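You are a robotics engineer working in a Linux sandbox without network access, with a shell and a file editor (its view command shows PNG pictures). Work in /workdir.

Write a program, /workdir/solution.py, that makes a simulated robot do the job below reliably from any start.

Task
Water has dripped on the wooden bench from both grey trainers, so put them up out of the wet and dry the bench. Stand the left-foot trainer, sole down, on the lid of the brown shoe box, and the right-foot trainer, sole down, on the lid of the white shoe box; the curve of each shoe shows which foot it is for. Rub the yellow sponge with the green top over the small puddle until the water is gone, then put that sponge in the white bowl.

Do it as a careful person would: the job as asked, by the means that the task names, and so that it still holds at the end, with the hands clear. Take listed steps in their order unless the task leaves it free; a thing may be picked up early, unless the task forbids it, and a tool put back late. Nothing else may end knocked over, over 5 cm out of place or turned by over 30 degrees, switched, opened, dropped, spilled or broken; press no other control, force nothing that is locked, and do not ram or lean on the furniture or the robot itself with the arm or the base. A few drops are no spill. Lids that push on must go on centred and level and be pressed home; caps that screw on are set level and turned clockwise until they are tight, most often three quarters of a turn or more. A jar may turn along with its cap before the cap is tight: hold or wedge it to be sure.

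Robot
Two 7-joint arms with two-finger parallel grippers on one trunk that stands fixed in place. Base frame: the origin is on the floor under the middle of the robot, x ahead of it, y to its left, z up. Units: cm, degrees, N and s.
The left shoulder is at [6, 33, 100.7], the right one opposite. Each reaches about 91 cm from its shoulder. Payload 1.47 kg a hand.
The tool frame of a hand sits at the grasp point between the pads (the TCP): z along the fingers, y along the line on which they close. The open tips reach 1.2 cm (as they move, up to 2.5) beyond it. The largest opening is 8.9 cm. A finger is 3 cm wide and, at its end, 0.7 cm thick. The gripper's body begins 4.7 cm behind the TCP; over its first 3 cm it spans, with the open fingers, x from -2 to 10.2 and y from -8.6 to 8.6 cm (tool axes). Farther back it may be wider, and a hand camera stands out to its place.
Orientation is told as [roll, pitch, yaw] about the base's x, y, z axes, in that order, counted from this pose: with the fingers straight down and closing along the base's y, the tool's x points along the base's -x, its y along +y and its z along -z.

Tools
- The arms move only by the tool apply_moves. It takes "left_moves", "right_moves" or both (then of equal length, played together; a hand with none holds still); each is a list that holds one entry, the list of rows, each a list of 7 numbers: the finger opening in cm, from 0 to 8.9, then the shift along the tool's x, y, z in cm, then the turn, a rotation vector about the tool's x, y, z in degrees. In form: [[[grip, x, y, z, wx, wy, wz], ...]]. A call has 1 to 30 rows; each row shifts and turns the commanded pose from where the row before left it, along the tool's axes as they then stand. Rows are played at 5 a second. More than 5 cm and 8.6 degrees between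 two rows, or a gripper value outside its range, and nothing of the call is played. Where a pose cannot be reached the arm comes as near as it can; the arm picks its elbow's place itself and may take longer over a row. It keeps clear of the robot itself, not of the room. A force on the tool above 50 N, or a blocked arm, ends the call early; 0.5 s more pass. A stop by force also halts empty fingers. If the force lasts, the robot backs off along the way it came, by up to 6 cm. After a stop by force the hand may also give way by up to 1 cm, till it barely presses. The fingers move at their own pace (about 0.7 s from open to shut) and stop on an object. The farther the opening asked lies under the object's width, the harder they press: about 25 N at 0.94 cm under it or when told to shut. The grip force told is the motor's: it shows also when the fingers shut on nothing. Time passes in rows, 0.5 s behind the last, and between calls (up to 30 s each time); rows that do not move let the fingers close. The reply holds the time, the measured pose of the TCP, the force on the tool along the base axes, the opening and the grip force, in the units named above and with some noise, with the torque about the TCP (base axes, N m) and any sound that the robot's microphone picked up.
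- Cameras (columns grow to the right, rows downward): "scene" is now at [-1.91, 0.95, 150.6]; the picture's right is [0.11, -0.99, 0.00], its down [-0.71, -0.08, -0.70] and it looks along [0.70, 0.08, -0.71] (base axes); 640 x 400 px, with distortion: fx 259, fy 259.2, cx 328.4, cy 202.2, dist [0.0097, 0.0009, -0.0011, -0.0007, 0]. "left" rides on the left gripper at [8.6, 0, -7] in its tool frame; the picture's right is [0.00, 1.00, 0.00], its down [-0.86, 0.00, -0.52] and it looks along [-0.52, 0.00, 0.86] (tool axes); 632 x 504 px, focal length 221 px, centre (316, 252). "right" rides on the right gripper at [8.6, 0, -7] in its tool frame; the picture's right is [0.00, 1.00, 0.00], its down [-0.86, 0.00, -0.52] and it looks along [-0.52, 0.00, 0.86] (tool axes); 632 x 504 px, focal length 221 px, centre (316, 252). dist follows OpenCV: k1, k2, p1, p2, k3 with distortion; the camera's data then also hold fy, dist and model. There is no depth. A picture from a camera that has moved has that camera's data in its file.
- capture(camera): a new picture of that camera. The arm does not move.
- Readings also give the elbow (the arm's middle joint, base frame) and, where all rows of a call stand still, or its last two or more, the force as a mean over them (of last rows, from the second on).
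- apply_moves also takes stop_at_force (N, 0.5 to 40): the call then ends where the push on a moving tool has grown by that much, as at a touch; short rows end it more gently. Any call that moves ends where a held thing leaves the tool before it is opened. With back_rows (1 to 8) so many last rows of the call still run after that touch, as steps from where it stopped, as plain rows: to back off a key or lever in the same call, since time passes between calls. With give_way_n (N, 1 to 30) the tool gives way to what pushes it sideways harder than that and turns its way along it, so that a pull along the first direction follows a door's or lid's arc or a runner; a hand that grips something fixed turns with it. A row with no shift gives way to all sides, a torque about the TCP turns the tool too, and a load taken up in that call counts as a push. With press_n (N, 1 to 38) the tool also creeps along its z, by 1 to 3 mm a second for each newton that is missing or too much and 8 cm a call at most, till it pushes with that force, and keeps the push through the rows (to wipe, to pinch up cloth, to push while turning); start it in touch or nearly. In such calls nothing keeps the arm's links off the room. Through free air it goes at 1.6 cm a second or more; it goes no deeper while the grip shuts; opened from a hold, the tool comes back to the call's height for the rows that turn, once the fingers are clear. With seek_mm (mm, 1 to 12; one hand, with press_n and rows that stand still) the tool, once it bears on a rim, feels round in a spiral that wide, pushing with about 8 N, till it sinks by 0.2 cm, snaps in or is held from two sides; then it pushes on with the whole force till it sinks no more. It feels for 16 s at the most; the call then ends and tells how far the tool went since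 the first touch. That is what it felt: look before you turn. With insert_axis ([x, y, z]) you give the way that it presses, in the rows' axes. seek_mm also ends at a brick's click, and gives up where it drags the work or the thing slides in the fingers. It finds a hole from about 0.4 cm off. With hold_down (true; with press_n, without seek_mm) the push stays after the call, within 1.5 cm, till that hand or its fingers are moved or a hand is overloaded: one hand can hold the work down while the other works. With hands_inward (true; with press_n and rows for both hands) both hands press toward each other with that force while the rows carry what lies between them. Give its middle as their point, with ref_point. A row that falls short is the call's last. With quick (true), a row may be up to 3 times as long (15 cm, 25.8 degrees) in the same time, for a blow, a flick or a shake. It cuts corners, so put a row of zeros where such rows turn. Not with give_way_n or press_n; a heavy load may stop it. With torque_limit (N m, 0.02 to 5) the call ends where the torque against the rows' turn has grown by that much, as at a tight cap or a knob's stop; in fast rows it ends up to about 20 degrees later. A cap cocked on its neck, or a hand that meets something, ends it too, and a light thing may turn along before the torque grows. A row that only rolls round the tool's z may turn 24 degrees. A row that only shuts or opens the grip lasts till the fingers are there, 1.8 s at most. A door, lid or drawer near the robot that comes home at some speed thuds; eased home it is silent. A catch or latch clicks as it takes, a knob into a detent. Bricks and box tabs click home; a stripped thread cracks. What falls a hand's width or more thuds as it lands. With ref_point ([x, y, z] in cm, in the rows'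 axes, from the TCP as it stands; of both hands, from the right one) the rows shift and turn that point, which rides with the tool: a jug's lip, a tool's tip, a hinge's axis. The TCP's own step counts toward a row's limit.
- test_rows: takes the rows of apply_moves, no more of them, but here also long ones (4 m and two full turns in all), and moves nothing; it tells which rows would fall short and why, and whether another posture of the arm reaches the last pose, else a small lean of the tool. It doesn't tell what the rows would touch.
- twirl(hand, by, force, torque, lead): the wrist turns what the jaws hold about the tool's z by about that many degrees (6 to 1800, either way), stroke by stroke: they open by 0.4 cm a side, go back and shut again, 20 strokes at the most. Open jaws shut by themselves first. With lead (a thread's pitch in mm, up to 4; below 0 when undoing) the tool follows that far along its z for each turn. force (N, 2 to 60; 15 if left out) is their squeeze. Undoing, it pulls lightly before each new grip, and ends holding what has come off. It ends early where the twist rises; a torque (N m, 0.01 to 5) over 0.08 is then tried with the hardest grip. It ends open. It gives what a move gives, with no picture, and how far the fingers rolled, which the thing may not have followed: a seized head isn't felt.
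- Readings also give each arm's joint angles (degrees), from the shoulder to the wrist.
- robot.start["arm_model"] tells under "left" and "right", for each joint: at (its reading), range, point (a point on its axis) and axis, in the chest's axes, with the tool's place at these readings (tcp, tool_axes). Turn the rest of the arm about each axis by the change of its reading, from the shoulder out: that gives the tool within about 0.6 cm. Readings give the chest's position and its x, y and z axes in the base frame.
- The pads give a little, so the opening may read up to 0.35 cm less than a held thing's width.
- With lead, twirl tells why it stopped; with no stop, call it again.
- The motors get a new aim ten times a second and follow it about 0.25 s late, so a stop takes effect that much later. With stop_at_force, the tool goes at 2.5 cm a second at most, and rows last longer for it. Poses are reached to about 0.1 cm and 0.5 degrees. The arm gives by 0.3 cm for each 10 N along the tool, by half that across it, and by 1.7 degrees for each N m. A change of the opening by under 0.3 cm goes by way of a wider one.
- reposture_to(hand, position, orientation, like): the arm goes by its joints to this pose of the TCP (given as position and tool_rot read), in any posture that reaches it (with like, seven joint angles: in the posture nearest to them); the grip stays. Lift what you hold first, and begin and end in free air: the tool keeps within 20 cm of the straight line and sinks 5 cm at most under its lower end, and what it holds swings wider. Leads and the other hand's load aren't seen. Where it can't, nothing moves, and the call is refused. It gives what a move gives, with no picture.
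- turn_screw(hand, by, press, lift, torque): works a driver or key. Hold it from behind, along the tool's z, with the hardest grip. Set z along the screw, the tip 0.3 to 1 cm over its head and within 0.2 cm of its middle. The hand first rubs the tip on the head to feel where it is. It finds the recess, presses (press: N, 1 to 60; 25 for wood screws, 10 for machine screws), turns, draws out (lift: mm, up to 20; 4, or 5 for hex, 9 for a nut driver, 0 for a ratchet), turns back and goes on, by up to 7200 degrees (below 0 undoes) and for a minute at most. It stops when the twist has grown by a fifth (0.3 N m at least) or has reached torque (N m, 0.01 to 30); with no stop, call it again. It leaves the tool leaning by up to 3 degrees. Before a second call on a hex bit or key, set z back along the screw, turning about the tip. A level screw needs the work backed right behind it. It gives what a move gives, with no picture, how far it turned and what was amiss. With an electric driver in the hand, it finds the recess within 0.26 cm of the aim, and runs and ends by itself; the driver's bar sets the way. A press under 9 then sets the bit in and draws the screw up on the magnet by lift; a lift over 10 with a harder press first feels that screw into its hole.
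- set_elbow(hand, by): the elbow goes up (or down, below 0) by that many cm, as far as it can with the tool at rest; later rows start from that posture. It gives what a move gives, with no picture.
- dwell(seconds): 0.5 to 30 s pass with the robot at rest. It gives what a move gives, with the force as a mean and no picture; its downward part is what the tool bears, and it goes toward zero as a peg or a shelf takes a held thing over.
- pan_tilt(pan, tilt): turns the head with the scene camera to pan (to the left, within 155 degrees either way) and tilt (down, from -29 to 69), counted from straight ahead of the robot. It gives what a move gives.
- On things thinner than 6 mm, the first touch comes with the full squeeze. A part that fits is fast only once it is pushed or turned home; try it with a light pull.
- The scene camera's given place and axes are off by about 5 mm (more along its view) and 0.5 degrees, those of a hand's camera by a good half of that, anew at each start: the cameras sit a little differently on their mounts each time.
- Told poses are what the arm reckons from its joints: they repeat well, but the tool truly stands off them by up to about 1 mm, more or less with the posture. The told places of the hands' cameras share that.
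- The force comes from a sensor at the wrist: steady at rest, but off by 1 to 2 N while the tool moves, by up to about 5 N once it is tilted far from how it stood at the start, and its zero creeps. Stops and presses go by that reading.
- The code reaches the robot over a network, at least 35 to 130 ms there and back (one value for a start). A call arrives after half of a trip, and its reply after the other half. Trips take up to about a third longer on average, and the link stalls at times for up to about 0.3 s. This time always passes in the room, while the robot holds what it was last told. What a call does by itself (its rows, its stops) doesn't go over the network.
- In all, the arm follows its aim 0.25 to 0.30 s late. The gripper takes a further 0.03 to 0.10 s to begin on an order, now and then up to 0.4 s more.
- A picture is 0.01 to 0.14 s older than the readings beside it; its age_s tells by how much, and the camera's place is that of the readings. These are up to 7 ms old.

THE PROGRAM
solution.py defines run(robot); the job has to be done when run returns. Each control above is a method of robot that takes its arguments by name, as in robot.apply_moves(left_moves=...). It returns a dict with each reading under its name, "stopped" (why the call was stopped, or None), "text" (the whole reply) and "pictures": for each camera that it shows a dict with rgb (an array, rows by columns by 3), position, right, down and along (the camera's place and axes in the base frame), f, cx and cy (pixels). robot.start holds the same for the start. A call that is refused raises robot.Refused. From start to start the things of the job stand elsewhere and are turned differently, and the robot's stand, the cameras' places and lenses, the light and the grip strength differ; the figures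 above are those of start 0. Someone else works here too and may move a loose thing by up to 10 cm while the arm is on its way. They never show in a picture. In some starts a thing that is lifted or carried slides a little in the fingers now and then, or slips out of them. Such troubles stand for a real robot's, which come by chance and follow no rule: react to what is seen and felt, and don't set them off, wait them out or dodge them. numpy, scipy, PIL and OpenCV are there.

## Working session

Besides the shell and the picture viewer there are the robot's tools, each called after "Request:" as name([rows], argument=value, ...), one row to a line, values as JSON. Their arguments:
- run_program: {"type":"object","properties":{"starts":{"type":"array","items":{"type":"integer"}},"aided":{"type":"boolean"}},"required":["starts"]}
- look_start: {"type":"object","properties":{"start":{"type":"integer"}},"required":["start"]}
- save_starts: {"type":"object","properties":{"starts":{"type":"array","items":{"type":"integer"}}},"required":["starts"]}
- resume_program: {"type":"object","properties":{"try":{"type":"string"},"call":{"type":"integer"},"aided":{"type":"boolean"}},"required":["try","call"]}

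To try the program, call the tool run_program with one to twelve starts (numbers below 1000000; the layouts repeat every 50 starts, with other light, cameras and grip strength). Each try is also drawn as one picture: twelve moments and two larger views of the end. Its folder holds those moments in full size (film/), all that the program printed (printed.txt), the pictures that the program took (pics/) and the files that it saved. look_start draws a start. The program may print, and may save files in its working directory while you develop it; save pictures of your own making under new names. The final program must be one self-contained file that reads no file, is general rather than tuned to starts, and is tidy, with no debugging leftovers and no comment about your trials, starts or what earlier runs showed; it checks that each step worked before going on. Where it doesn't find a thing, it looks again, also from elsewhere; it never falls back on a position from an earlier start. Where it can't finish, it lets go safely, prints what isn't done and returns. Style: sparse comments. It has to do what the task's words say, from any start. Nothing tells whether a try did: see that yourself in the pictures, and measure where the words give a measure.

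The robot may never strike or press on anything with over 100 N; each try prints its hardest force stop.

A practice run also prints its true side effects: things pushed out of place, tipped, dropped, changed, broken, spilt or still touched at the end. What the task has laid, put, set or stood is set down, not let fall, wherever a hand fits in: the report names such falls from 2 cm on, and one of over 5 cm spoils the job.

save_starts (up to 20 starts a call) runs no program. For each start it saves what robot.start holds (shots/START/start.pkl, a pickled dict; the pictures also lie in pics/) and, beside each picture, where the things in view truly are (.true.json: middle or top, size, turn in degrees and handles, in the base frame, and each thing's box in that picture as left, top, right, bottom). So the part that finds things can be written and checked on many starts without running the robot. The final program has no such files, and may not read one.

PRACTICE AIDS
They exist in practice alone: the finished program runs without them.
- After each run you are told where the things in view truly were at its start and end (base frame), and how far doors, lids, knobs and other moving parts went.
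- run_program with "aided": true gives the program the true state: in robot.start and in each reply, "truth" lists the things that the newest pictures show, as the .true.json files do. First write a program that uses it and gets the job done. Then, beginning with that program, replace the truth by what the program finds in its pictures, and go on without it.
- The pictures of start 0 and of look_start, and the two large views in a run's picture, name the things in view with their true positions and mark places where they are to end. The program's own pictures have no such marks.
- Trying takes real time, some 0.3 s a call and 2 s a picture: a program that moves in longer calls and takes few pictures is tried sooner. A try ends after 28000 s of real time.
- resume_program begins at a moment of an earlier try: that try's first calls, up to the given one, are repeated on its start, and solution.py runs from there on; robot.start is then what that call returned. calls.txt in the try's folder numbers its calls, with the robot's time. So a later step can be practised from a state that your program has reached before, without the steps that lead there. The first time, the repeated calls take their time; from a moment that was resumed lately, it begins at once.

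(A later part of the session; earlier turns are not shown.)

```bash
cd /workdir && sed -n 520,1000p solution.py
```

```text
                thing = Thing(shape, pose @ standing(0, 0, 0, flip))
                thing = fit(thing, [view], others, (3.5, 2.5))
                if thing.score > 0.15:
                    found.append(fit(thing, [view], others, (2.0, 1.3, 0.9, 0.9)))
    return found


def holds_sponge(bowl, view):
    inside = view.mask([bowl.pose.world(bowl.shape.rim * [0.8, 0.8, 1])])
    return view.maps["sponge"][inside > view.hidden].sum() > 0.08 * inside.sum()


def leftness(trainer, view, others):
    """How much closer, in cm, a left foot's curve lies to the outline than a right foot's."""
    misfits = []
    for shape in TRAINERS.values():
        thing = fit(Thing(shape, trainer.pose), [view], others)
        if thing.score < 0.5 or thing.seen < 0.7:
            return 0.0
        offsets = match_outline(view, thing.pieces(), shape.outlines[0][1],
                                view.hidden_from(thing, others), 1.0)[2]
        misfits.append(np.nanmean(np.minimum(abs(offsets - np.nanmedian(offsets)), 0.4)))
    return misfits[1] - misfits[0]


BENCH_GRID = plane(np.arange(10, 100, 0.5), np.arange(-70, 70, 0.5), BENCH)
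WET = 0.1


def wetness(view, things):
    """How much greyer than the wood around it each bench point looks; nan where hidden."""
    warmth = np.clip(200 * view.read(view.maps["warmth"], BENCH_GRID) + 40, 0, 255)
    contrast = cv2.medianBlur(warmth.astype(np.uint8), 35) - cv2.GaussianBlur(warmth, (0, 0), 0.6)
    hidden = view.read(cover_of(things, view), BENCH_GRID, 1.0) > 0
    return np.where(ndimage.binary_dilation(hidden, iterations=2), np.nan, contrast / 200)


def find_puddle(view, things, around):
    """The points of the clearest grey film near a point that the wood shows through."""
    wet = wetness(view, things)
    warmth, redness, light = (view.read(view.maps[name], BENCH_GRID)
                              for name in ("warmth", "redness", "light"))
    labels, count = ndimage.label(ndimage.binary_opening(wet > WET, iterations=2))
    patches = [np.zeros_like(labels, bool)]
    for patch in (labels == label for label in range(1, count + 1)):
        distance = ndimage.distance_transform_cdt(~patch)
        shore = (distance > 2) & (distance < 8) & np.isfinite(wet)
        near = np.linalg.norm(BENCH_GRID[patch].mean(axis=0) - around) < 35
        if near and 40 < patch.sum() < 700 and shore.sum() > 60:
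            shade = np.median(light[shore]) - np.percentile(light[patch], 20)
            tint = abs(np.median(redness[patch]))
            clear = np.percentile(warmth[patch], 70) > 0.18 and tint < 0.08
            if clear and np.mean(warmth[shore] > 0.25) > 0.97 and -0.12 < shade < 0.25:
                patches.append(patch)
    return BENCH_GRID[max(patches, key=lambda patch: np.sum(np.minimum(wet[patch], 0.2) - WET))]

# ---------------------------------------------------------------- the robot

WIDE_OPEN = 8.9
UPPER_ARM, FOREARM = 29.8, 35.1
HAND_LENGTH, WRIST_OFFSET = 24.7, 7.6
ROWS_PER_CALL = 30
TOOL_AT_ZERO = np.diag([-1.0, 1.0, -1.0])
TRAVEL_HEIGHT = LID + 17


def lean_and_heading(pose):
    """Split a hand's turn into a heading and a lean, a rotation vector in that heading's axes."""
    up = -pose.R[:, 2]
    lean = unit(np.cross(Z, up)) * np.arccos(np.clip(up[2], -1, 1))
    heading = bearing(Rotation.from_rotvec(-lean).apply(pose.R[:, 0]))
    return lean @ turn(Z, heading), heading


class Arm:
    """One arm. load is the thing that it holds, placed in the tool frame."""

    def __init__(self, rig, name):
        self.rig, self.name = rig, name
        self.side = 1 if name == "left" else -1
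        self.shoulder = np.array([6.0, 33.0 * self.side, 100.7])
        self.parking = hand_pose((29, 56 * self.side, 120), 75 * self.side)
        self.opening = WIDE_OPEN
        self.load = None

    def reading(self, key):
        return np.array(self.rig.readings[f"{self.name}_{key}"], float)

    @property
    def pose(self):
        R = Rotation.from_euler("xyz", self.reading("tool_rot"), degrees=True).as_matrix()
        return Pose(self.reading("position"), R @ TOOL_AT_ZERO)

    @property
    def holding(self):
        return self.reading("opening") > 0.2 and self.reading("finger_force") > 1.5

    @property
    def weight(self):
        return -self.reading("ft_force")[2]

    def azimuth(self, point):
        return bearing(point - self.shoulder)

    def twist(self, pose):
        """The last joint's turn from its middle; near a half turn, on the side where it is now."""
        bias = 0.1 * self.side * self.reading("joint angles")[6]
        twist = lean_and_heading(pose)[1] - self.azimuth(pose.world(-HAND_LENGTH * Z))
        return wrap(twist - bias) + bias

    def wrist(self, pose):
        """The wrist's place and the forearm's direction, with the elbow high."""
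        root, fingers = pose.world(-HAND_LENGTH * Z), pose.R[:, 2]
        forearm = root - self.shoulder
        for _ in range(3):
            wrist = root - WRIST_OFFSET * unit(forearm - (forearm @ fingers) * fingers)
            span = np.linalg.norm(wrist - self.shoulder)
            line = (wrist - self.shoulder) / span
            cosine = (span ** 2 + FOREARM ** 2 - UPPER_ARM ** 2) / (2 * span * FOREARM)
            dip = np.arccos(min(cosine, 1)) + np.radians(12.7)
            forearm = line * np.cos(dip) - unit(Z - line[2] * line) * np.sin(dip)
        return wrist, forearm

    def spare(self, pose):
        """The reach that is left at a pose; below 0 where the arm cannot take it."""
        span = np.linalg.norm(self.wrist(pose)[0] - self.shoulder)
        return min(UPPER_ARM + FOREARM - span, span - 15, (195 - abs(self.twist(pose))) / 8)

    def strain(self, pose):
        """A cost for a nearly straight wrist, which may flip over."""
        forearm, fingers = self.wrist(pose)[1], pose.R[:, 2]
        aside = unit(np.cross(Z, forearm))
        down = np.arctan2(fingers @ np.cross(aside, forearm), fingers @ forearm)
        return max(24 - np.degrees(down + 0.3 * abs(fingers @ aside)), 0) / 8

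    def raised(self, pose):
        """The pose lifted over all that is on the boxes, and drawn in as far as its reach asks."""
        pose = pose + max(TRAVEL_HEIGHT - pose.p[2], 0) * Z
        line = self.wrist(pose)[0] - self.shoulder
        excess = max(np.linalg.norm(line) - UPPER_ARM - FOREARM + 2, 0)
        return pose - 1.2 * excess * unit(line * [1, 1, 0])

    def leaned(self, pose):
        """The pose with the wrist leaned toward the shoulder as far as its reach asks."""
        for _ in range(10):
            line = self.wrist(pose)[0] - self.shoulder
            if np.linalg.norm(line) > UPPER_ARM + FOREARM - 1:
                pose = Pose(pose.p, turn(unit(np.cross(pose.R[:, 2], line)), 2) @ pose.R)
        return pose

    def room(self, pose, opening, things):
        """The least gap between the things and the hand, wrist or forearm at a pose."""
        wrist, forearm = self.wrist(pose)
        outward = self.side * unit(np.cross(forearm, pose.R[:, 2]))
        centres = np.vstack([
            pose.world(np.outer([-17, -21, -25, -28], Z)),
            wrist + np.outer(np.arange(1, -32, -3), forearm),
            wrist + np.outer([1, -2, -5, -8], forearm) + 4.6 * outward,
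        ])
        return min(clearance(hand_points(pose, opening), things), clearance(centres, things, 4.8))

    def finger_pieces(self):
        return list(map(self.pose.world, gripper_pieces(round(float(self.reading("opening")), 1))))

    def load_pieces(self):
        return list(map(self.pose.world, self.load.pieces())) if self.load else []

    def limb_pieces(self):
        pose = self.pose
        joints = [self.shoulder + 7 * BALL, self.reading("elbow") + 5 * Z + 8 * BALL,
                  self.wrist(pose)[0] + 8 * BALL, pose.world(-28 * Z) + 6 * BALL,
                  pose.world(-15 * Z) + 5 * BALL]
        return [np.vstack(pair) for pair in zip(joints, joints[1:])] + [pose.world(HAND_CAMERA)]

    def rows(self, start, goal, pace):
        """An eased straight move on which the hand turns the way that its last joint allows."""
        (lean, heading), (goal_lean, goal_heading) = map(lean_and_heading, (start, goal))
        untwist = self.twist(goal) - self.twist(start)
        sweep = untwist + wrap(goal_heading - heading - untwist)
        angle = abs(sweep) + np.degrees(np.linalg.norm(goal_lean - lean))
        count = int(max(np.linalg.norm(goal.p - start.p) / pace, angle / 8.4))
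        shares = np.r_[0.5, np.ones(count), 0.5] / (count + 1)
        rows, last = [], start
        for t in np.cumsum(shares):
            R = Rotation.from_rotvec(lean + t * (goal_lean - lean)).as_matrix()
            pose = Pose(start.p + t * (goal.p - start.p),
                        turn(Z, heading + t * sweep) @ R @ FINGERS_DOWN)
            row = np.r_[self.opening, last.local(pose.p), turn_between(last.R, pose.R)]
            rows.append(row.tolist())
            last = pose
        return rows

    def still(self):
        return [self.opening, 0, 0, 0, 0, 0, 0]

    def move(self, *goals, pace=4.5, **options):
        """Go through the goals, and tell whether a touch ended the move."""
        rows = [row for start, goal in zip((self.pose, *goals), goals)
                for row in self.rows(start, goal, pace)]
        touched = self.rig.play({self: rows}, **options)
        if not touched and "press_n" not in options and not self.pose.near(goals[-1], 1.5, 6):
            raise Trouble(f"the {self.name} arm falls short")
        return touched

    def feel(self, goal, force):
        return self.move(goal, pace=0.5, stop_at_force=force)

    def raise_elbow(self):
        if self.reading("elbow")[2] < self.shoulder[2] + 22:
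            self.rig.call("set_elbow", hand=self.name, by=25)

    def unflip_wrist(self):
        """Turn a wrist that has flipped over back, stretched out high over the bench."""
        if self.reading("joint angles")[5] < 0:
            pose = hand_pose((62, 42 * self.side, 122), 10 * self.side, 55)
            self.move(pose)
            angles = Rotation.from_matrix(pose.R @ TOOL_AT_ZERO).as_euler("xyz", degrees=True)
            self.rig.call("reposture_to", hand=self.name, position=pose.p.tolist(),
                          orientation=angles.tolist(), like=[0, -20, -20, 120, 0, 40, 45])
            self.move(self.parking)

    def set_opening(self, opening):
        self.opening = float(opening)
        self.rig.play({self: [self.still()]})

    def take(self, thing, opening):
        """Shut the fingers gently on the thing."""
        steps = np.linspace(self.opening, opening, int((self.opening - opening) / 0.45) + 1)
        self.opening = float(opening)
        rows = [[step, 0, 0, 0, 0, 0, 0] for step in steps[1:].tolist()]
        self.rig.play({self: rows + [self.still()] * 2})
        if self.reading("finger_force") < 3:
            self.rig.play({self: [self.still()] * 8})
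        if not self.holding:
            raise Trouble("the fingers shut on nothing")
        self.load = replace(thing, pose=self.pose.inverse() @ thing.pose)

    def let_go(self, opening):
        self.load = None
        self.set_opening(opening)

    def look(self):
        return self.rig.look(self.name)


class Rig:
    """The robot with its latest readings."""

    def __init__(self, robot):
        self.robot = robot
        self.readings = dict(robot.start)
        self.balance = {camera: colour_balance(picture["rgb"])
                        for camera, picture in robot.start["pictures"].items()}
        self.arms = [Arm(self, "left"), Arm(self, "right")]
        self.offsets = {camera: np.zeros(3) for camera in self.balance}

    def call(self, control, **arguments):
        try:
            reply = getattr(self.robot, control)(**arguments)
        except self.robot.Refused as refusal:
            raise Trouble(f"{control} is refused: {refusal}") from None
        self.readings.update(reply)
        return reply

    def play(self, moves, **options):
        length = max(map(len, moves.values()))
        moves = {f"{arm.name}_moves": rows + [arm.still()] * (length - len(rows))
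                 for arm, rows in moves.items()}
        for first in range(0, length, ROWS_PER_CALL):
            part = {key: [rows[first:first + ROWS_PER_CALL]] for key, rows in moves.items()}
            stopped = self.call("apply_moves", **part, **options)["stopped"]
            for arm in self.arms:
                if arm.load and (not arm.holding or "left the tool" in (stopped or "")):
                    arm.load = None
                    raise Trouble(f"the {arm.name} hand has lost its hold")
            if stopped and "as much as was asked" in stopped:
                return True
            if stopped:
                raise Trouble(stopped)
        return False

    def park(self, but=None):
        """Lift the empty hands clear and take them out of the head camera's way."""
        moves = {}
        for arm in self.arms:
            pose = arm.pose
            if arm is not but and not arm.load and not pose.near(arm.parking, 2, 8):
                raised = arm.raised(pose)
                moves[arm] = arm.rows(pose, raised, 3.5)
                arm.opening = WIDE_OPEN
                moves[arm] += arm.rows(raised, arm.parking, 4.5)
        if moves:
            self.play(moves)
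        for arm in moves:
            arm.unflip_wrist()

    def view(self, camera, picture):
        blockers = []
        for arm in self.arms:
            blockers += arm.finger_pieces() + arm.load_pieces()
            if arm.name != camera:
                blockers += arm.limb_pieces()
        view = View(camera, picture, self.balance[camera])
        view.eye += self.offsets[camera] @ view.axes
        return view.with_blockers(blockers)

    def true_up(self, view, shift):
        """Correct a camera's given place, in this view and in all later ones."""
        self.offsets[view.camera] += view.axes @ shift
        view.eye += shift

    def look(self, camera):
        return self.view(camera, self.call("capture", camera=camera)["pictures"][camera])

    def overview(self, pan=0.0):
        if not np.allclose(self.readings["head pan, tilt"], (pan, 48), atol=1):
            self.call("pan_tilt", pan=pan, tilt=48)
        return self.look("scene")


# ---------------------------------------------------------------- planning

HOVER = 15 * Z
COLLAR_OPENING, COLLAR_DEPTH = 5.0, 7.5
DRAG_OPENING = 2.0
SPONGE_SLACK, SPONGE_SQUEEZE = 1.6, 0.7
# Slant of the hand, and how far behind its middle the thing is held.
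COLLAR_HOLDS = ((30, 6.7), (15, 7.0), (0, 7.0))
SPONGE_HOLDS = ((0, 0), (10, 0.4), (22, 0.8), (33, 1.2), (33, 2.8), (43, 3.0))


def shortfall(value, wanted):
    return max(wanted - value, 0.0)


def cheapest(options, complaint):
    """The option with the least cost, which is its first entry."""
    best = min(options, key=lambda option: option[0], default=None)
    if best is None:
        raise Trouble(complaint)
    return best


def lid_places(arm, load, box):
    """Ways to stand a held trainer on a box: (cost, hand pose).

    For a far box the trainer is turned and drawn in a little, and lands on its near edge.
    """
    near = np.sign(box.pose.local(arm.shoulder)[1])
    for flip, skew, inward in product((0, 180), (0, -8, 8, -15, 15, -21, 21), (0, 1, 2, 3)):
        stance = standing(0, near * inward, BOX_SIZE[2], flip + skew)
        margin = BOX_SIZE[1] / 2 - abs(stance.world(load.shape.sole)[:, 1]).max()
        toe_outward = (box.pose @ stance).R[1, 0] * arm.side > 0
        edge = 5.0 * np.sign(stance.R[1, 1]) * near * Y
        for lean in (0, 6, 12):
            R = turn(X, -lean * np.sign(edge[1]))
            hand = box.pose @ stance @ Pose(edge - R @ edge, R) @ load.pose.inverse()
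            spare = arm.spare(hand + 2.5 * Z)
            if spare > -0.3:
                yield (abs(skew) / 10 + inward / 2 + lean / 4 + toe_outward
                       + 2 * shortfall(margin, 1.2) + 3 * shortfall(spare, 1.2)), hand


def collar_grips(arms, trainer, things):
    """Ways to pinch a side of the collar: (cost, arm, hand pose).

    The fingers slant toward the toe, which keeps it from drooping.
    """
    for arm, wall, (pitch, back) in product(arms, (1, -1), COLLAR_HOLDS):
        hand = trainer.pose @ hand_pose((-back, 3.9 * wall, 6.55), 0, pitch, 10 * wall)
        spare = min(map(arm.spare, (hand, hand + HOVER, hand - COLLAR_DEPTH * hand.R[:, 2])))
        room = arm.room(hand, COLLAR_OPENING, things)
        if spare > 0 and room > 0.6:
            yield (shortfall(spare, 8) / 2 + 3 * shortfall(room, 2.5) + (30 - pitch) / 3
                   + shortfall(arm.side * hand.p[1], 0) / 4 + arm.strain(hand)), arm, hand


def hanging(load):
    """A pinched trainer rolls until the side of its collar lies flat between the pads."""
    grip = load.pose.inverse()
    wall = np.sign(grip.p[1])
    roll = turn(X, wall * (7.5 if wall == load.shape.outer else 3.5))
    return replace(load, pose=Pose(grip.p, roll @ grip.R).inverse())


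def out_of_collar(arm, hand, trainer, back):
    """Poses that set the open fingers upright, back from the tongue, and then draw them out."""
    grip = trainer.pose.inverse() @ hand
    straighten = turn(Y, np.degrees(np.arcsin(grip.R[0, 2])) - 10)
    upright = arm.leaned(trainer.pose @ Pose(grip.p + [-back, 0, 1.2], straighten @ grip.R))
    out = arm.leaned(upright - 7 * upright.R[:, 2])
    return upright, out, arm.leaned(Pose(out.p, hand.R))


def sponge_grips(arms, sponge, things):
    """Ways to take the sponge across its width: (cost, arm, hand pose)."""
    _, width, height = sponge.shape.size
    for arm, flip, (pitch, back) in product(arms, (0, 180), SPONGE_HOLDS):
        rise = max(height - 2.8, 0.85) + 2.7 * np.cos(np.radians(pitch - 34))
        hand = sponge.pose @ standing(0, 0, 0, flip) @ hand_pose((-back, 0, rise), 0, pitch)
        spare = min(arm.spare(hand), arm.spare(hand + HOVER))
        room = arm.room(hand, width + SPONGE_SLACK, things) if spare > 0.5 else 0
        if room > 1.0:
            yield (abs(pitch - 30) / 30 + shortfall(1.2, back) / 2 + (arm.twist(hand) / 95) ** 2
                   + shortfall(room, 3) + shortfall(spare, 4) / 2 + arm.strain(hand)), arm, hand


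def drags(arms, sponge, things):
    """Ways to draw the sponge into the open by the fingertips: (cost, arm, hand pose, shift)."""
    length, width, height = sponge.shape.size
    for heading, distance in product((0, -25, 25, -50, 50), (4, 7, 10, 14, 19)):
        back = turn(Z, heading) @ X
        shifts = np.outer(np.linspace(0, -distance, 4), back)
        gaps = [clearance(sponge.points() + shift, things) for shift in shifts]
        end = replace(sponge, pose=sponge.pose + shifts[-1])
        grips = [grip[0] for grip in sponge_grips(arms, end, things)]
        if not grips or min(gaps) < min(gaps[0] - 0.1, 1.0):
            continue
        radius = 1 / np.max(abs(back @ sponge.pose.R)[:2] * 2 / [length, width])
        spot = sponge.pose.p + 0.42 * radius * back + height * Z
        for arm, pitch in product(arms, (20, 32)):
            hand = hand_pose(spot, heading, pitch) @ Pose(np.array([1.5, 0, -2.5]), np.eye(3))
            room = min(arm.room(hand + shift, DRAG_OPENING, things) for shift in shifts)
            last = hand + shifts[-1]
            if room > 0.5 and min(arm.spare(hand + HOVER), arm.spare(last)) > 0.5:
                yield (min(grips) + distance / 8 + abs(heading) / 50 + pitch / 40
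                       + 2 * shortfall(room, 2.5) + arm.strain(last)), arm, hand, shifts[-1]


def bowl_places(arm, load, bowl, things):
    """Ways to lower the held sponge till it touches the bowl: (cost, hand pose, depth)."""
    opening = load.shape.size[1] + SPONGE_SLACK / 2
    sponge, fingers = load.points(), hand_points(standing(0, 0, 0), opening)
    for swing, pitch, short in product((0, -12, 12), (8, 18, 26, 32, 38, 45), (0, 0.9, 1.8, 2.7)):
        heading = arm.azimuth(bowl.pose.p) + swing
        R = hand_pose(bowl.pose.p, heading, pitch).R
        hand = Pose(bowl.pose.p + turn(Z, heading) @ [-short, 0, 2.6] - R @ load.middle, R)
        while (gap := bowl.gap(hand.world(sponge)).min()) < -0.05:
            hand = hand - gap * Z
        drop = 0.0
        while drop < 2 and bowl.gap(hand.world(fingers)).min() < 0.2:
            hand, drop = hand + 0.25 * Z, drop + 0.25
        depth = BENCH + BOWL_HEIGHT - hand.world(sponge)[:, 2].min()
        spare = min(arm.spare(hand), arm.spare(over_rim(hand, depth)))
        room = arm.room(hand, opening, things) if spare > 0 else 0
        tilt, height = (hand @ load.pose).tilt, hand.world(load.middle)[2] - BENCH
        if room > 0.5 and drop < 2 and tilt < 28:
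            yield (tilt / 20 + abs(swing) / 25 + 1.5 * shortfall(3.6, height) + drop
                   + 2 * shortfall(spare, 1.2) + shortfall(room, 2.5) ** 2), hand, depth


def over_rim(hand, depth):
    return hand + (depth + 2.5) * (Z - 0.2 * turn(Z, hand.heading) @ X)


def bench_places(arm, load, point, things):
    """Ways to hold the sponge flat on the bench at a point: (cost, hand pose)."""
    grip = load.pose.inverse()
    for swing in range(-105, 106, 15):
        hand = standing(*point[:2], BENCH, arm.azimuth(point) + swing - grip.heading) @ grip
        spare, room = arm.spare(hand), arm.room(hand, load.shape.size[1], things)
        if spare > 0 and room > 0.5:
            yield (abs(swing) / 60 + shortfall(spare, 10) + shortfall(room, 13) ** 2 / 12
                   + 2 * arm.strain(hand)), hand


def lookouts(arm, hand, things):
    """Ways to look past the held sponge at the place that it wipes: (cost, hand pose)."""
    for side, angle in product((1, -1), (100, 120, 140)):
        pose = hand + turn(Z, hand.heading + side * angle) @ [16, 0, 13]
        room = min(arm.room(pose, arm.opening, things),
                   clearance(pose.world(arm.load.points()), things))
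        if arm.spare(pose) > 0 and room > 1:
            yield (2 * (side != arm.side) + angle / 40 + shortfall(room, 8)
                   + shortfall(arm.spare(pose), 6) + arm.strain(pose)), pose


def strokes(hand, water):
    """Shifts that take the fingers over all the water, lane by lane and back again."""
    frame = standing(*hand.world(2 * Z), hand.heading)
    spots = frame.local(water)
```

```bash
cd /workdir && sed -n 1000,1420p solution.py
```

```text
    spots = frame.local(water)
    low, high = spots.min(axis=0), spots.max(axis=0)
    count = int((high[0] - low[0]) / 3.5) + 1
    lanes = low[0] + (np.arange(count) + 0.5) * (high[0] - low[0]) / count
    ends = (low[1] - 1.5, high[1] + 1.5)
    path = [(x, y, 0) for index, x in enumerate(lanes) for y in ends[::(-1) ** index]]
    return np.array(path + path[-2::-1]) @ frame.R.T


# ---------------------------------------------------------------- the job

HOMES = {"left trainer": "brown box", "right trainer": "white box"}
LEVELS = {"left trainer": (BENCH, LID), "right trainer": (BENCH, LID), "sponge": (BENCH, LID)}
ATTEMPTS, ROUNDS = 5, 28

Step = namedtuple("Step", "flaw needs action")


class Job:
    def __init__(self, robot):
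        self.rig = Rig(robot)
        self.arms = self.rig.arms
        self.first_views = [self.rig.view(arm.name, robot.start["pictures"][arm.name])
                            for arm in self.arms]
        self.things = {}
        self.unseen = set()
        self.held = None
        self.refuge = None
        self.tried = []
        self.attempts = Counter()
        self.drip_zone = None
        self.puddle = np.zeros((0, 3))
        self.dry = False

    def others(self, *names):
        return [thing for name, thing in self.things.items() if name not in names]

    # Looking

    def find(self, name, view, anywhere=False):
        """Place a thing by a view, and tell whether it shows there."""
        bowl = self.things.get("bowl")
        if name == "sponge" and bowl and holds_sponge(bowl, view):
            self.things[name] = Thing(SHAPES[name][0], bowl.pose + 1.6 * Z)
            return True
        known, others = None if anywhere else self.things[name], self.others(name)
        found = []
        if known:
            thing = fit(known, [view], others)
            if thing.seen > 0.3 and plausible(name, thing, view, others, expected=True):
                found.append(replace(thing, score=thing.score + 0.04))
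        if not found or found[0].score < 0.8 or name == "sponge":
            found += [thing for level in LEVELS.get(name, [BENCH])
                      for thing in search(name, view, others, level, known and known.pose.p)
                      if thing.seen > (0.5 if known else 0.75)
                      and plausible(name, thing, view, others)]
        usual = known.shape if known else SHAPES[name][0]
        found = [thing for thing in found if thing.score > (0.5 if known else 0.6)]
        if found:
            self.things[name] = max(found, key=lambda t: t.score + 0.1 * (t.shape is usual))
        return bool(found)

    def follow(self, name, *looks):
        """Find a thing again by the first look that shows it, and tell whether it has stayed."""
        before = self.things[name].pose
        if not any(self.find(name, look()) for look in looks):
            raise Trouble(f"the {name} is out of sight")
        now = self.things[name].pose
        swing = wrap(now.heading - before.heading, 360 if name in HOMES else 180)
        if name not in HOMES:
            self.things[name] = replace(self.things[name],
                                        pose=standing(*now.p, before.heading + swing))
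        return np.linalg.norm(now.p - before.p) < 1.8 and (name == "bowl" or abs(swing) < 8)

    def viewpoints(self):
        for pan in (0, 30, -30):
            yield self.rig.overview(pan)
        for arm in self.arms:
            for y in (45, 12):
                arm.move(hand_pose((42, y * arm.side, 122), 0, 35))
                yield arm.look()
            self.rig.park()

    def survey(self):
        """Look over the bench, from more places until all that the next step needs is seen."""
        self.rig.park()
        self.unseen = set(SHAPES)
        for view in self.viewpoints():
            for name in [name for name in SHAPES if name in self.unseen]:
                if (name in self.things and self.find(name, view)
                        or self.find(name, view, anywhere=True)):
                    self.unseen.remove(name)
            if self.drip_zone is None and all(name in self.things for name in HOMES):
                self.sort_out(view)
                self.drip_zone = np.mean([self.things[name].pose.p for name in HOMES], axis=0)
            elif self.drip_zone is not None and not self.dry:
                puddle = find_puddle(view, self.others(), self.drip_zone)
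                self.puddle = max(self.puddle, puddle, key=len)
            step = self.next_step()
            if not (step and self.lacking(step)):
                break
        self.rig.park()

    def sort_out(self, overview):
        """With the hands' first pictures, tell the feet apart and true up the head camera."""
        views = self.first_views
        left, right = (sum(leftness(self.things[name], view, self.others(name)) for view in views)
                       for name in HOMES)
        if right > left:
            self.swap_trainers()
        shifts = []
        for (name, thing), view in product(self.things.items(), views):
            closer = fit(thing, [view], self.others(name))
            if min(closer.score, closer.seen) > 0.7:
                shifts.append(closer.pose.p - thing.pose.p)
        if len(shifts) > 2:
            shift = np.median(shifts, axis=0)
            self.rig.true_up(overview, shift)
            self.things = {name: replace(thing, pose=thing.pose + shift)
                           for name, thing in self.things.items()}

    def swap_trainers(self):
        trainers = [self.things.pop(name, None) for name in HOMES]
        for name, trainer in zip(HOMES, trainers[::-1]):
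            if trainer:
                self.things[name] = replace(trainer, shape=SHAPES[name][0])

    def at_home(self, name):
        trainer, box = self.things.get(name), self.things.get(HOMES[name])
        if not (trainer and box) or name in self.unseen:
            return False
        offset = box.pose.local(trainer.pose.p) - BOX_SIZE[2] * Z
        across = abs(wrap(trainer.pose.heading - box.pose.heading, 180))
        return all(abs(offset) < (5, 5, 1.5)) and across < 35 and trainer.pose.tilt < 10

    def sponge_in_bowl(self):
        sponge, bowl = self.things.get("sponge"), self.things.get("bowl")
        if not (sponge and bowl) or "sponge" in self.unseen:
            return False
        return np.linalg.norm(sponge.middle - bowl.middle) < 5.5

    def pending(self):
        steps = [Step(f"the {name} is not on the {box}", {name, box}, partial(self.put_up, name))
                 for name, box in HOMES.items() if not self.at_home(name)]
        if not self.dry:
            steps.append(Step("the puddle is not wiped up", {"sponge", "puddle"}, self.dry_bench))
        if not self.sponge_in_bowl():
            steps.append(Step("the sponge is not in the bowl", {"sponge", "bowl"}, self.put_away))
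        return steps

    def next_step(self):
        return next((step for step in self.pending() if self.attempts[step.flaw] < ATTEMPTS), None)

    def lacking(self, step):
        return sorted(step.needs & (self.unseen if len(self.puddle) else self.unseen | {"puddle"}))

    def attempt(self, step):
        self.attempts[step.flaw] += 1
        if self.lacking(step):
            self.attempts[step.flaw] += 2
            raise Trouble(f"the {self.lacking(step)[0]} is not to be seen")
        step.action()

    # Taking and leaving

    def travel(self, arm, goal):
        low = [pose for pose in (arm.pose, goal) if pose.p[2] < TRAVEL_HEIGHT - 1]
        arm.move(*map(arm.raised, low), goal)

    def choose(self, name, grips, places):
        """The arm and the grip, in the thing's frame, that best serve to take and to leave it."""
        thing, options = self.things[name], []
        for cost, arm, hand in sorted(grips, key=lambda grip: grip[0]):
            cost += sum(hand.near(earlier, 2, 8) for earlier in self.tried)
            if all(cost < option[0] for option in options):
                load = replace(thing, pose=hand.inverse() @ thing.pose)
                onward = min((place[0] for place in places(arm, load)), default=30)
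                options.append((cost + onward, arm, hand))
        _, arm, hand = cheapest(options, f"no hand gets at the {name}")
        self.tried.append(hand)
        return arm, thing.pose.inverse() @ hand

    def pick(self, arm, name, grip, way_in, opening):
        """Close in on a thing, see that it is still there, and take it."""
        if arm.room(self.things[name].pose @ grip, arm.opening, self.others(name)) < 0.2:
            raise Trouble(f"there is no room for the hand at the {name}")
        arm.move(self.things[name].pose @ (grip - way_in), pace=3)
        if not self.follow(name, arm.look, self.rig.overview):
            raise Trouble(f"the {name} has moved")
        hand, outset, wide = self.things[name].pose @ grip, arm.pose, arm.opening
        try:
            if arm.feel(hand, 4) and not arm.pose.near(hand, 1.2, 5):
                raise Trouble(f"the fingers meet something at the {name}")
            arm.take(self.things[name], opening)
        except Trouble:
            arm.set_opening(wide)
            arm.move(outset, pace=2)
            raise
        del self.things[name]
        self.held, self.refuge = name, hand

    def release(self, arm, laden=0.0):
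        """Let go, and feel by the loss of its weight that a trainer stays behind."""
        pose = arm.pose @ arm.load.pose
        pose = standing(*pose.p[:2], LID if pose.p[2] > LID - 3 else BENCH, pose.heading)
        thing = self.things[self.held] = replace(arm.load, pose=pose)
        if self.held == "sponge":
            arm.let_go(thing.shape.size[1] + SPONGE_SLACK / 2)
            return
        arm.let_go(COLLAR_OPENING)
        hand = arm.pose
        for back in (1.4, 2.4, 0.4):
            arm.move(*out_of_collar(arm, hand, thing, back), pace=2)
            if arm.weight < laden - 1.1:
                return
            arm.feel(hand, 4)
        raise Trouble(f"the {self.held} hangs on a finger")

    def free_hands(self):
        """Set down what a hand still holds: at its refuge or, if that has failed, right here."""
        for arm in self.arms:
            if arm.load:
                refuge, self.refuge = self.refuge, None
                if refuge:
                    self.travel(arm, refuge + 4 * Z)
                laden, lowest = arm.weight, arm.pose.world(arm.load.points())[:, 2].min()
                arm.feel(arm.pose + (BENCH - 1 - lowest) * Z, 4)
                self.release(arm, laden)

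    # The trainers

    def put_up(self, name):
        box = HOMES[name]
        arm, grip = self.choose(name, collar_grips(self.arms, self.things[name], self.others(name)),
                                lambda arm, load: lid_places(arm, hanging(load), self.things[box]))
        self.travel(arm, self.things[name].pose @ grip + HOVER)
        trainer = self.inspect(name, arm.look())
        arm.opening = COLLAR_OPENING
        self.pick(arm, name, grip, COLLAR_DEPTH * grip.R[:, 2], 0)
        arm.load = hanging(arm.load)

        arm.move(arm.pose + (LID + 6 - trainer.pose.p[2]) * Z, pace=2.5)
        self.check_hold(arm, arm.look())
        place = self.lid_place(arm, box)
        sag = shortfall(arm.pose.world(arm.load.points())[:, 2].min(), LID + 4)
        arm.move(*[arm.pose + sag * Z] * int(sag > 0), place + [-17, 0, 7], pace=3.5)
        view = arm.look()
        self.check_hold(arm, view)
        self.find(box, view)
        for _ in range(3):
            place = self.lid_place(arm, box)
            arm.move(place + 3.5 * Z, pace=3)
            if self.follow(box, self.rig.overview, arm.look):
                break
        else:
            raise Trouble(f"the {box} keeps moving")
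        laden = arm.weight
        if not arm.feel(place - 2 * Z, 4) or not arm.pose.near(place, 2.5, 5):
            raise Trouble(f"the {name} does not come to rest on the lid")
        self.release(arm, laden)

    def inspect(self, name, view):
        """From close above, make sure of a trainer's foot, and true up the camera by its size."""
        self.follow(name, lambda: view, self.rig.overview)
        trainer, others = self.things[name], self.others(name)
        loose = fit(trainer, [view], others, freedom=FLOATING)
        if min(loose.score, loose.seen) > 0.7:
            along = view.axes[2]
            self.rig.true_up(view, along * (trainer.pose.p[2] - loose.pose.p[2]) / along[2])
        if leftness(trainer, view, others) * trainer.shape.outer < -0.03:
            self.swap_trainers()
            raise Trouble("this trainer is for the other foot")
        return trainer

    def lid_place(self, arm, box):
        return cheapest(lid_places(arm, arm.load, self.things[box]),
                        f"the {box} is out of the {arm.name} arm's reach")[1]

    def check_hold(self, arm, view):
        """See whether the load has slid in the fingers."""
        hand = arm.pose
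        expected = replace(arm.load, pose=hand @ arm.load.pose)
        views = [view.with_blockers(arm.finger_pieces())]
        load = fit(expected, views, freedom=PINCHED)
        unmoved = fit(expected, views, reaches=(1.3, 0.9, 0.9))
        if load.score > max(0.6, unmoved.score + 0.1) and not load.pose.near(expected.pose, 3, 14):
            arm.load = replace(load, pose=hand.inverse() @ load.pose)

    # The sponge

    def dry_bench(self):
        arm = self.take_sponge()
        self.wipe(arm)
        # Otherwise the sponge is set down in the open, to be gripped for a longer reach.
        if any(place[0] <= 3.5 for place in self.bowl_places(arm, arm.load)):
            self.put_in_bowl(arm)

    def put_away(self):
        self.put_in_bowl(self.take_sponge())

    def bowl_places(self, arm, load):
        if "bowl" not in self.things:
            return []
        return bowl_places(arm, load, self.things["bowl"], self.others("bowl", "sponge"))

    def take_sponge(self):
        grips = list(sponge_grips(self.arms, self.things["sponge"], self.others("sponge")))
        if not grips:
            self.draw_out_sponge()
            grips = sponge_grips(self.arms, self.things["sponge"], self.others("sponge"))
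        arm, grip = self.choose("sponge", grips, self.bowl_places)
        self.rig.park(but=arm)
        shape = self.things["sponge"].shape
        arm.opening = shape.size[1] + SPONGE_SLACK
        self.travel(arm, self.things["sponge"].pose @ grip + HOVER)
        self.follow("sponge", arm.look, self.rig.overview)
        if self.things["sponge"].shape is not shape:
            raise Trouble("the sponge does not lie as it seemed")
        self.pick(arm, "sponge", grip, -4.5 * Z, shape.size[1] * SPONGE_SQUEEZE)
        return arm

    def draw_out_sponge(self):
        sponge = self.things["sponge"]
        _, arm, hand, shift = cheapest(drags(self.arms, sponge, self.others("sponge")),
                                       "no hand gets at the sponge")
        self.travel(arm, hand + HOVER)
        if not self.follow("sponge", arm.look, self.rig.overview):
            raise Trouble("the sponge has moved")
        hand += self.things["sponge"].pose.p - sponge.pose.p
        arm.opening = DRAG_OPENING
        arm.move(hand + 2.5 * Z, pace=2.5)
        before = self.things["sponge"].pose.p
        self.find("sponge", arm.look())
        if np.linalg.norm(self.things["sponge"].pose.p - before) > 1.8:
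            raise Trouble("the sponge has moved")
        if not arm.feel(hand - 1.5 * Z, 3):
            raise Trouble("the fingers do not feel the sponge")
        arm.move(arm.pose + shift, pace=0.8)
        arm.move(arm.pose + 4 * Z, pace=2)
        arm.opening = WIDE_OPEN
        arm.move(arm.pose + 9 * Z, pace=2)
        self.follow("sponge", arm.look, self.rig.overview)

    def wipe(self, arm):
        middle = self.puddle.mean(axis=0)
        hand = cheapest(bench_places(arm, arm.load, middle, self.others()),
                        "the puddle is out of reach")[1]
        lookout = cheapest(lookouts(arm, hand, self.others()), "there is no room at the puddle")[1]
        self.travel(arm, lookout)
        self.refuge = hand
        water = self.water_left(arm)
        water = water if len(water) > len(self.puddle) / 2 else self.puddle
        for force in (5, 6, 7, 8):
            shifts = strokes(hand, water)
            arm.move(hand + shifts[0] + 3 * Z)
            if not arm.feel(hand + shifts[0] - Z, 3):
                raise Trouble("the sponge does not bear on the bench")
            start = arm.pose - shifts[0]
            arm.move(*(start + shift for shift in shifts[1:]), pace=2, press_n=force,
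                     insert_axis=(-Z @ start.R).tolist())
            arm.move(arm.pose + 3 * Z, lookout, pace=3.5)
            water = self.water_left(arm)
            if len(water) == 0:
                self.dry = True
                return
        raise Trouble("water is left on the bench")

    def water_left(self, arm):
        """The points about the puddle that one camera sees wet and the other does not see dry."""
        views = arm.look(), self.rig.overview()
        films = np.array([wetness(view, self.others()) for view in views])
        distance = cKDTree(self.puddle).query(BENCH_GRID, distance_upper_bound=5)[0]
        if np.isnan(films).all(axis=0)[distance < 0.1].mean() > 0.1:
            raise Trouble("the puddle's place is hidden")
        wet = (films > 0.8 * WET).any(axis=0) & (distance < 5)
        for film in films:
            wet &= ndimage.binary_dilation(~(film < 0.5 * WET), iterations=3)
        return BENCH_GRID[ndimage.binary_opening(wet, np.ones((2, 2)))]

    def put_in_bowl(self, arm):
        def plan():
            return cheapest(self.bowl_places(arm, arm.load), "the sponge needs another grip")[1:]

        hand, depth = plan()
        self.travel(arm, hand + turn(Z, hand.heading) @ [-20, 0, TRAVEL_HEIGHT - hand.p[2]])
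        arm.raise_elbow()
        self.follow("bowl", arm.look, self.rig.overview)
        for _ in range(3):
            hand, depth = plan()
            arm.move(over_rim(hand, depth), pace=3)
            if self.follow("bowl", arm.look, self.rig.overview):
                break
        else:
            raise Trouble("the bowl keeps moving")
        if arm.feel(hand - 0.4 * Z, 2.5) and not arm.pose.near(hand, 2, 5):
            raise Trouble("the sponge meets something over the bowl")
        self.release(arm)
        out = over_rim(hand, depth)
        arm.move(out, arm.raised(out), pace=2.5)
        self.follow("sponge", arm.look, self.rig.overview)


def run(robot):
    job = Job(robot)
    for _ in range(ROUNDS):
        try:
            job.free_hands()
            job.survey()
            step = job.next_step()
            if step is None:
                break
            job.attempt(step)
        except Exception as trouble:  # whatever fails, the next round frees the hands first
            print(f"Setback: {trouble}.")
    if job.pending():
        print("Not done: " + "; ".join(step.flaw for step in job.pending()) + ".")
    else:
        print("Both trainers are up, the bench is dry and the sponge is in the bowl.")
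```

View /tmp/pud.png

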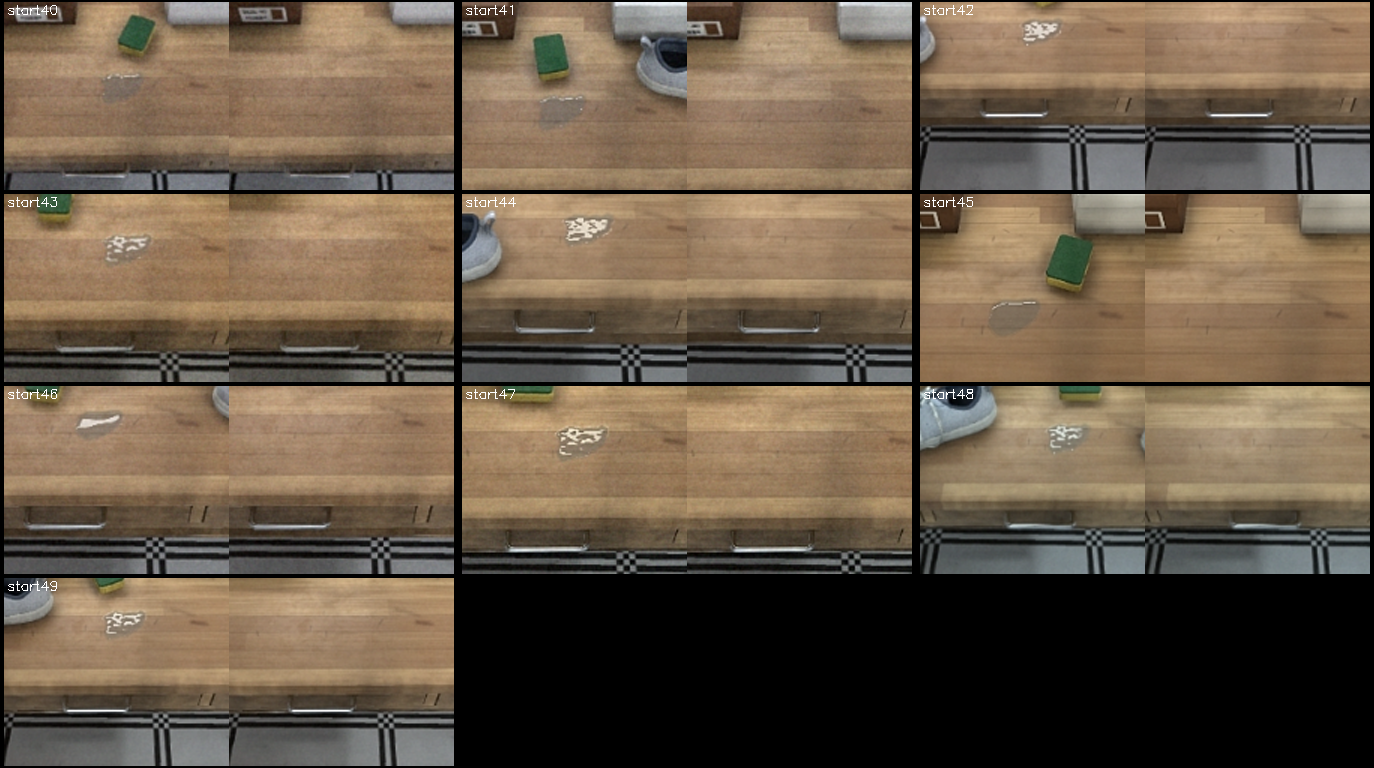

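View /workdir/runs/030_start40/film.png

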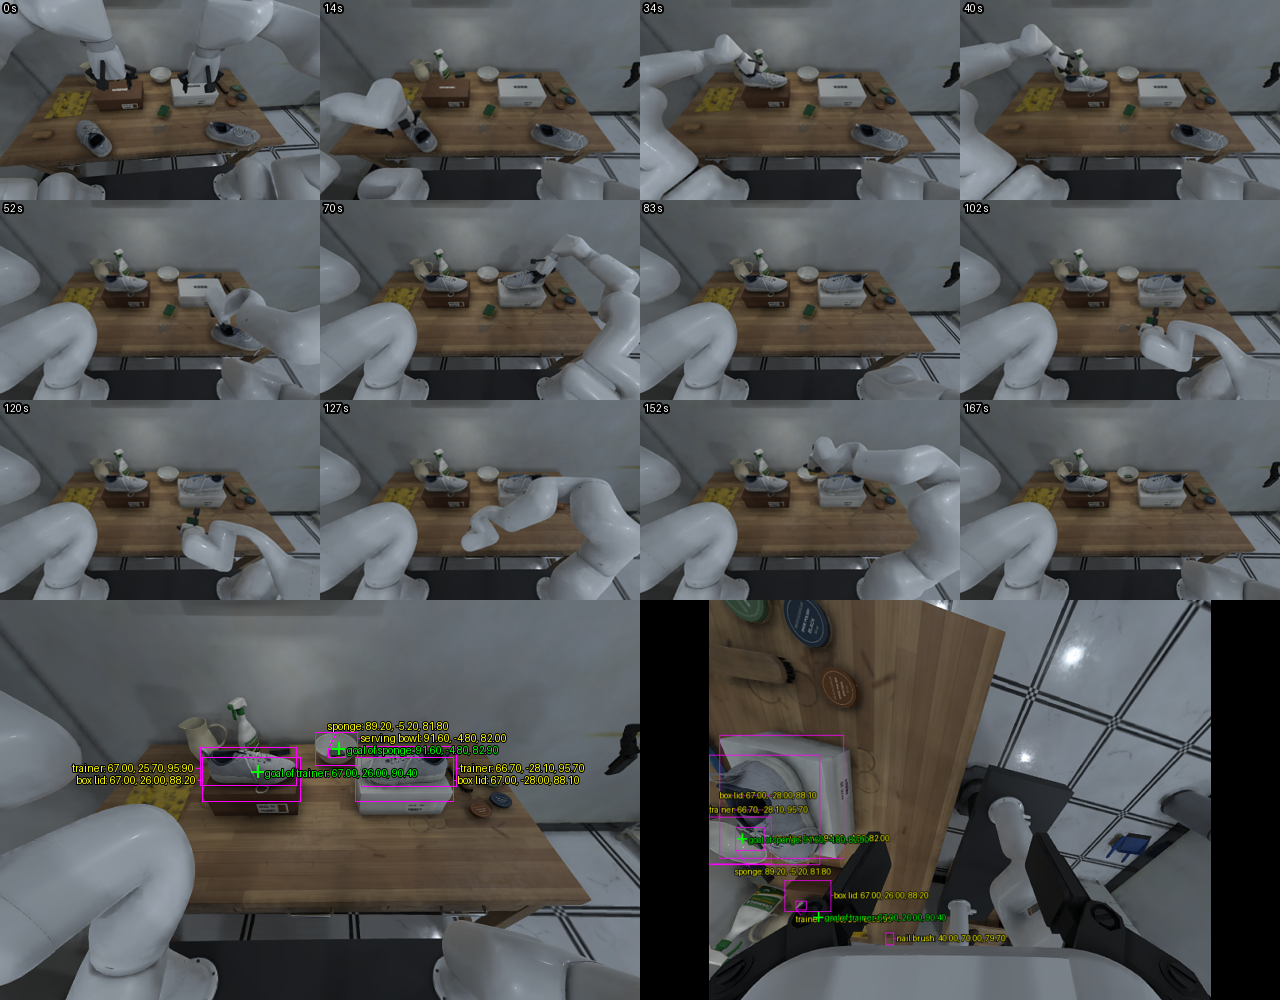

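```bash
cd /workdir && python - <<'E'
import glob, cv2, numpy as np
t=[]
for d in sorted(glob.glob('runs/030_*')):
    f=sorted(glob.glob(d+'/pics/*scene.png'))[-1]
    i=cv2.imread(f); g=170/np.percentile(i[190:290,260:400],90)
    c=cv2.resize(np.clip(i[85:215,165:485]*g,0,255).astype(np.uint8),None,fx=2,fy=2,interpolation=cv2.INTER_CUBIC)
    cv2.putText(c,d.split('_')[-1],(3,14),0,.5,(0,0,255),1); t.append(c)
cv2.imwrite('/tmp/ends.png',np.vstack([np.hstack(t[i:i+2]) for i in range(0,10,2)]))
E
for d in runs/030_*; do cmp $d/solution.py solution.py; echo $d $(grep -c Setback $d/printed.txt) $(grep -ci "thud\|left the tool" $d/calls.txt); done; head -5 runs/030_start44/calls.txt | cut -c1-200
```

```text
runs/030_start40 0 0
runs/030_start41 0 0
runs/030_start42 0 0
runs/030_start43 0 0
runs/030_start44 0 0
runs/030_start45 0 0
runs/030_start46 0 0
runs/030_start47 0 0
runs/030_start48 0 0
runs/030_start49 0 0
1 6.7 s apply_moves
2 8.1 s apply_moves
3 9.2 s pan_tilt
4 9.3 s capture
5 15.2 s apply_moves
```

View /tmp/ends.png

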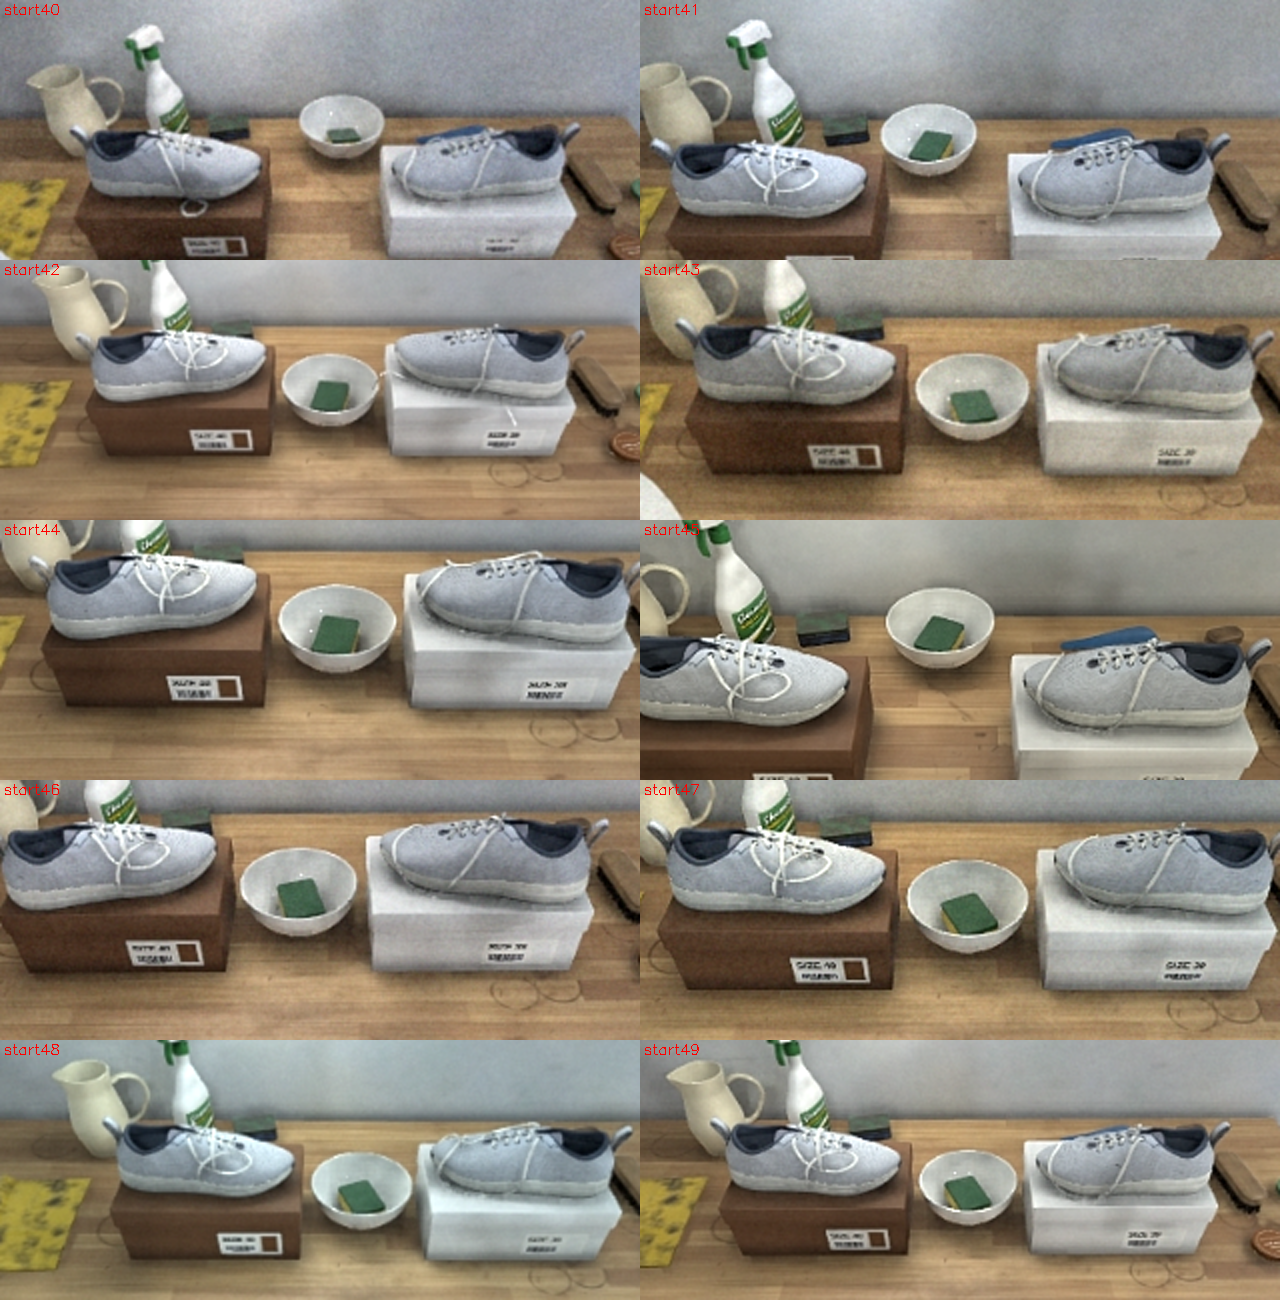

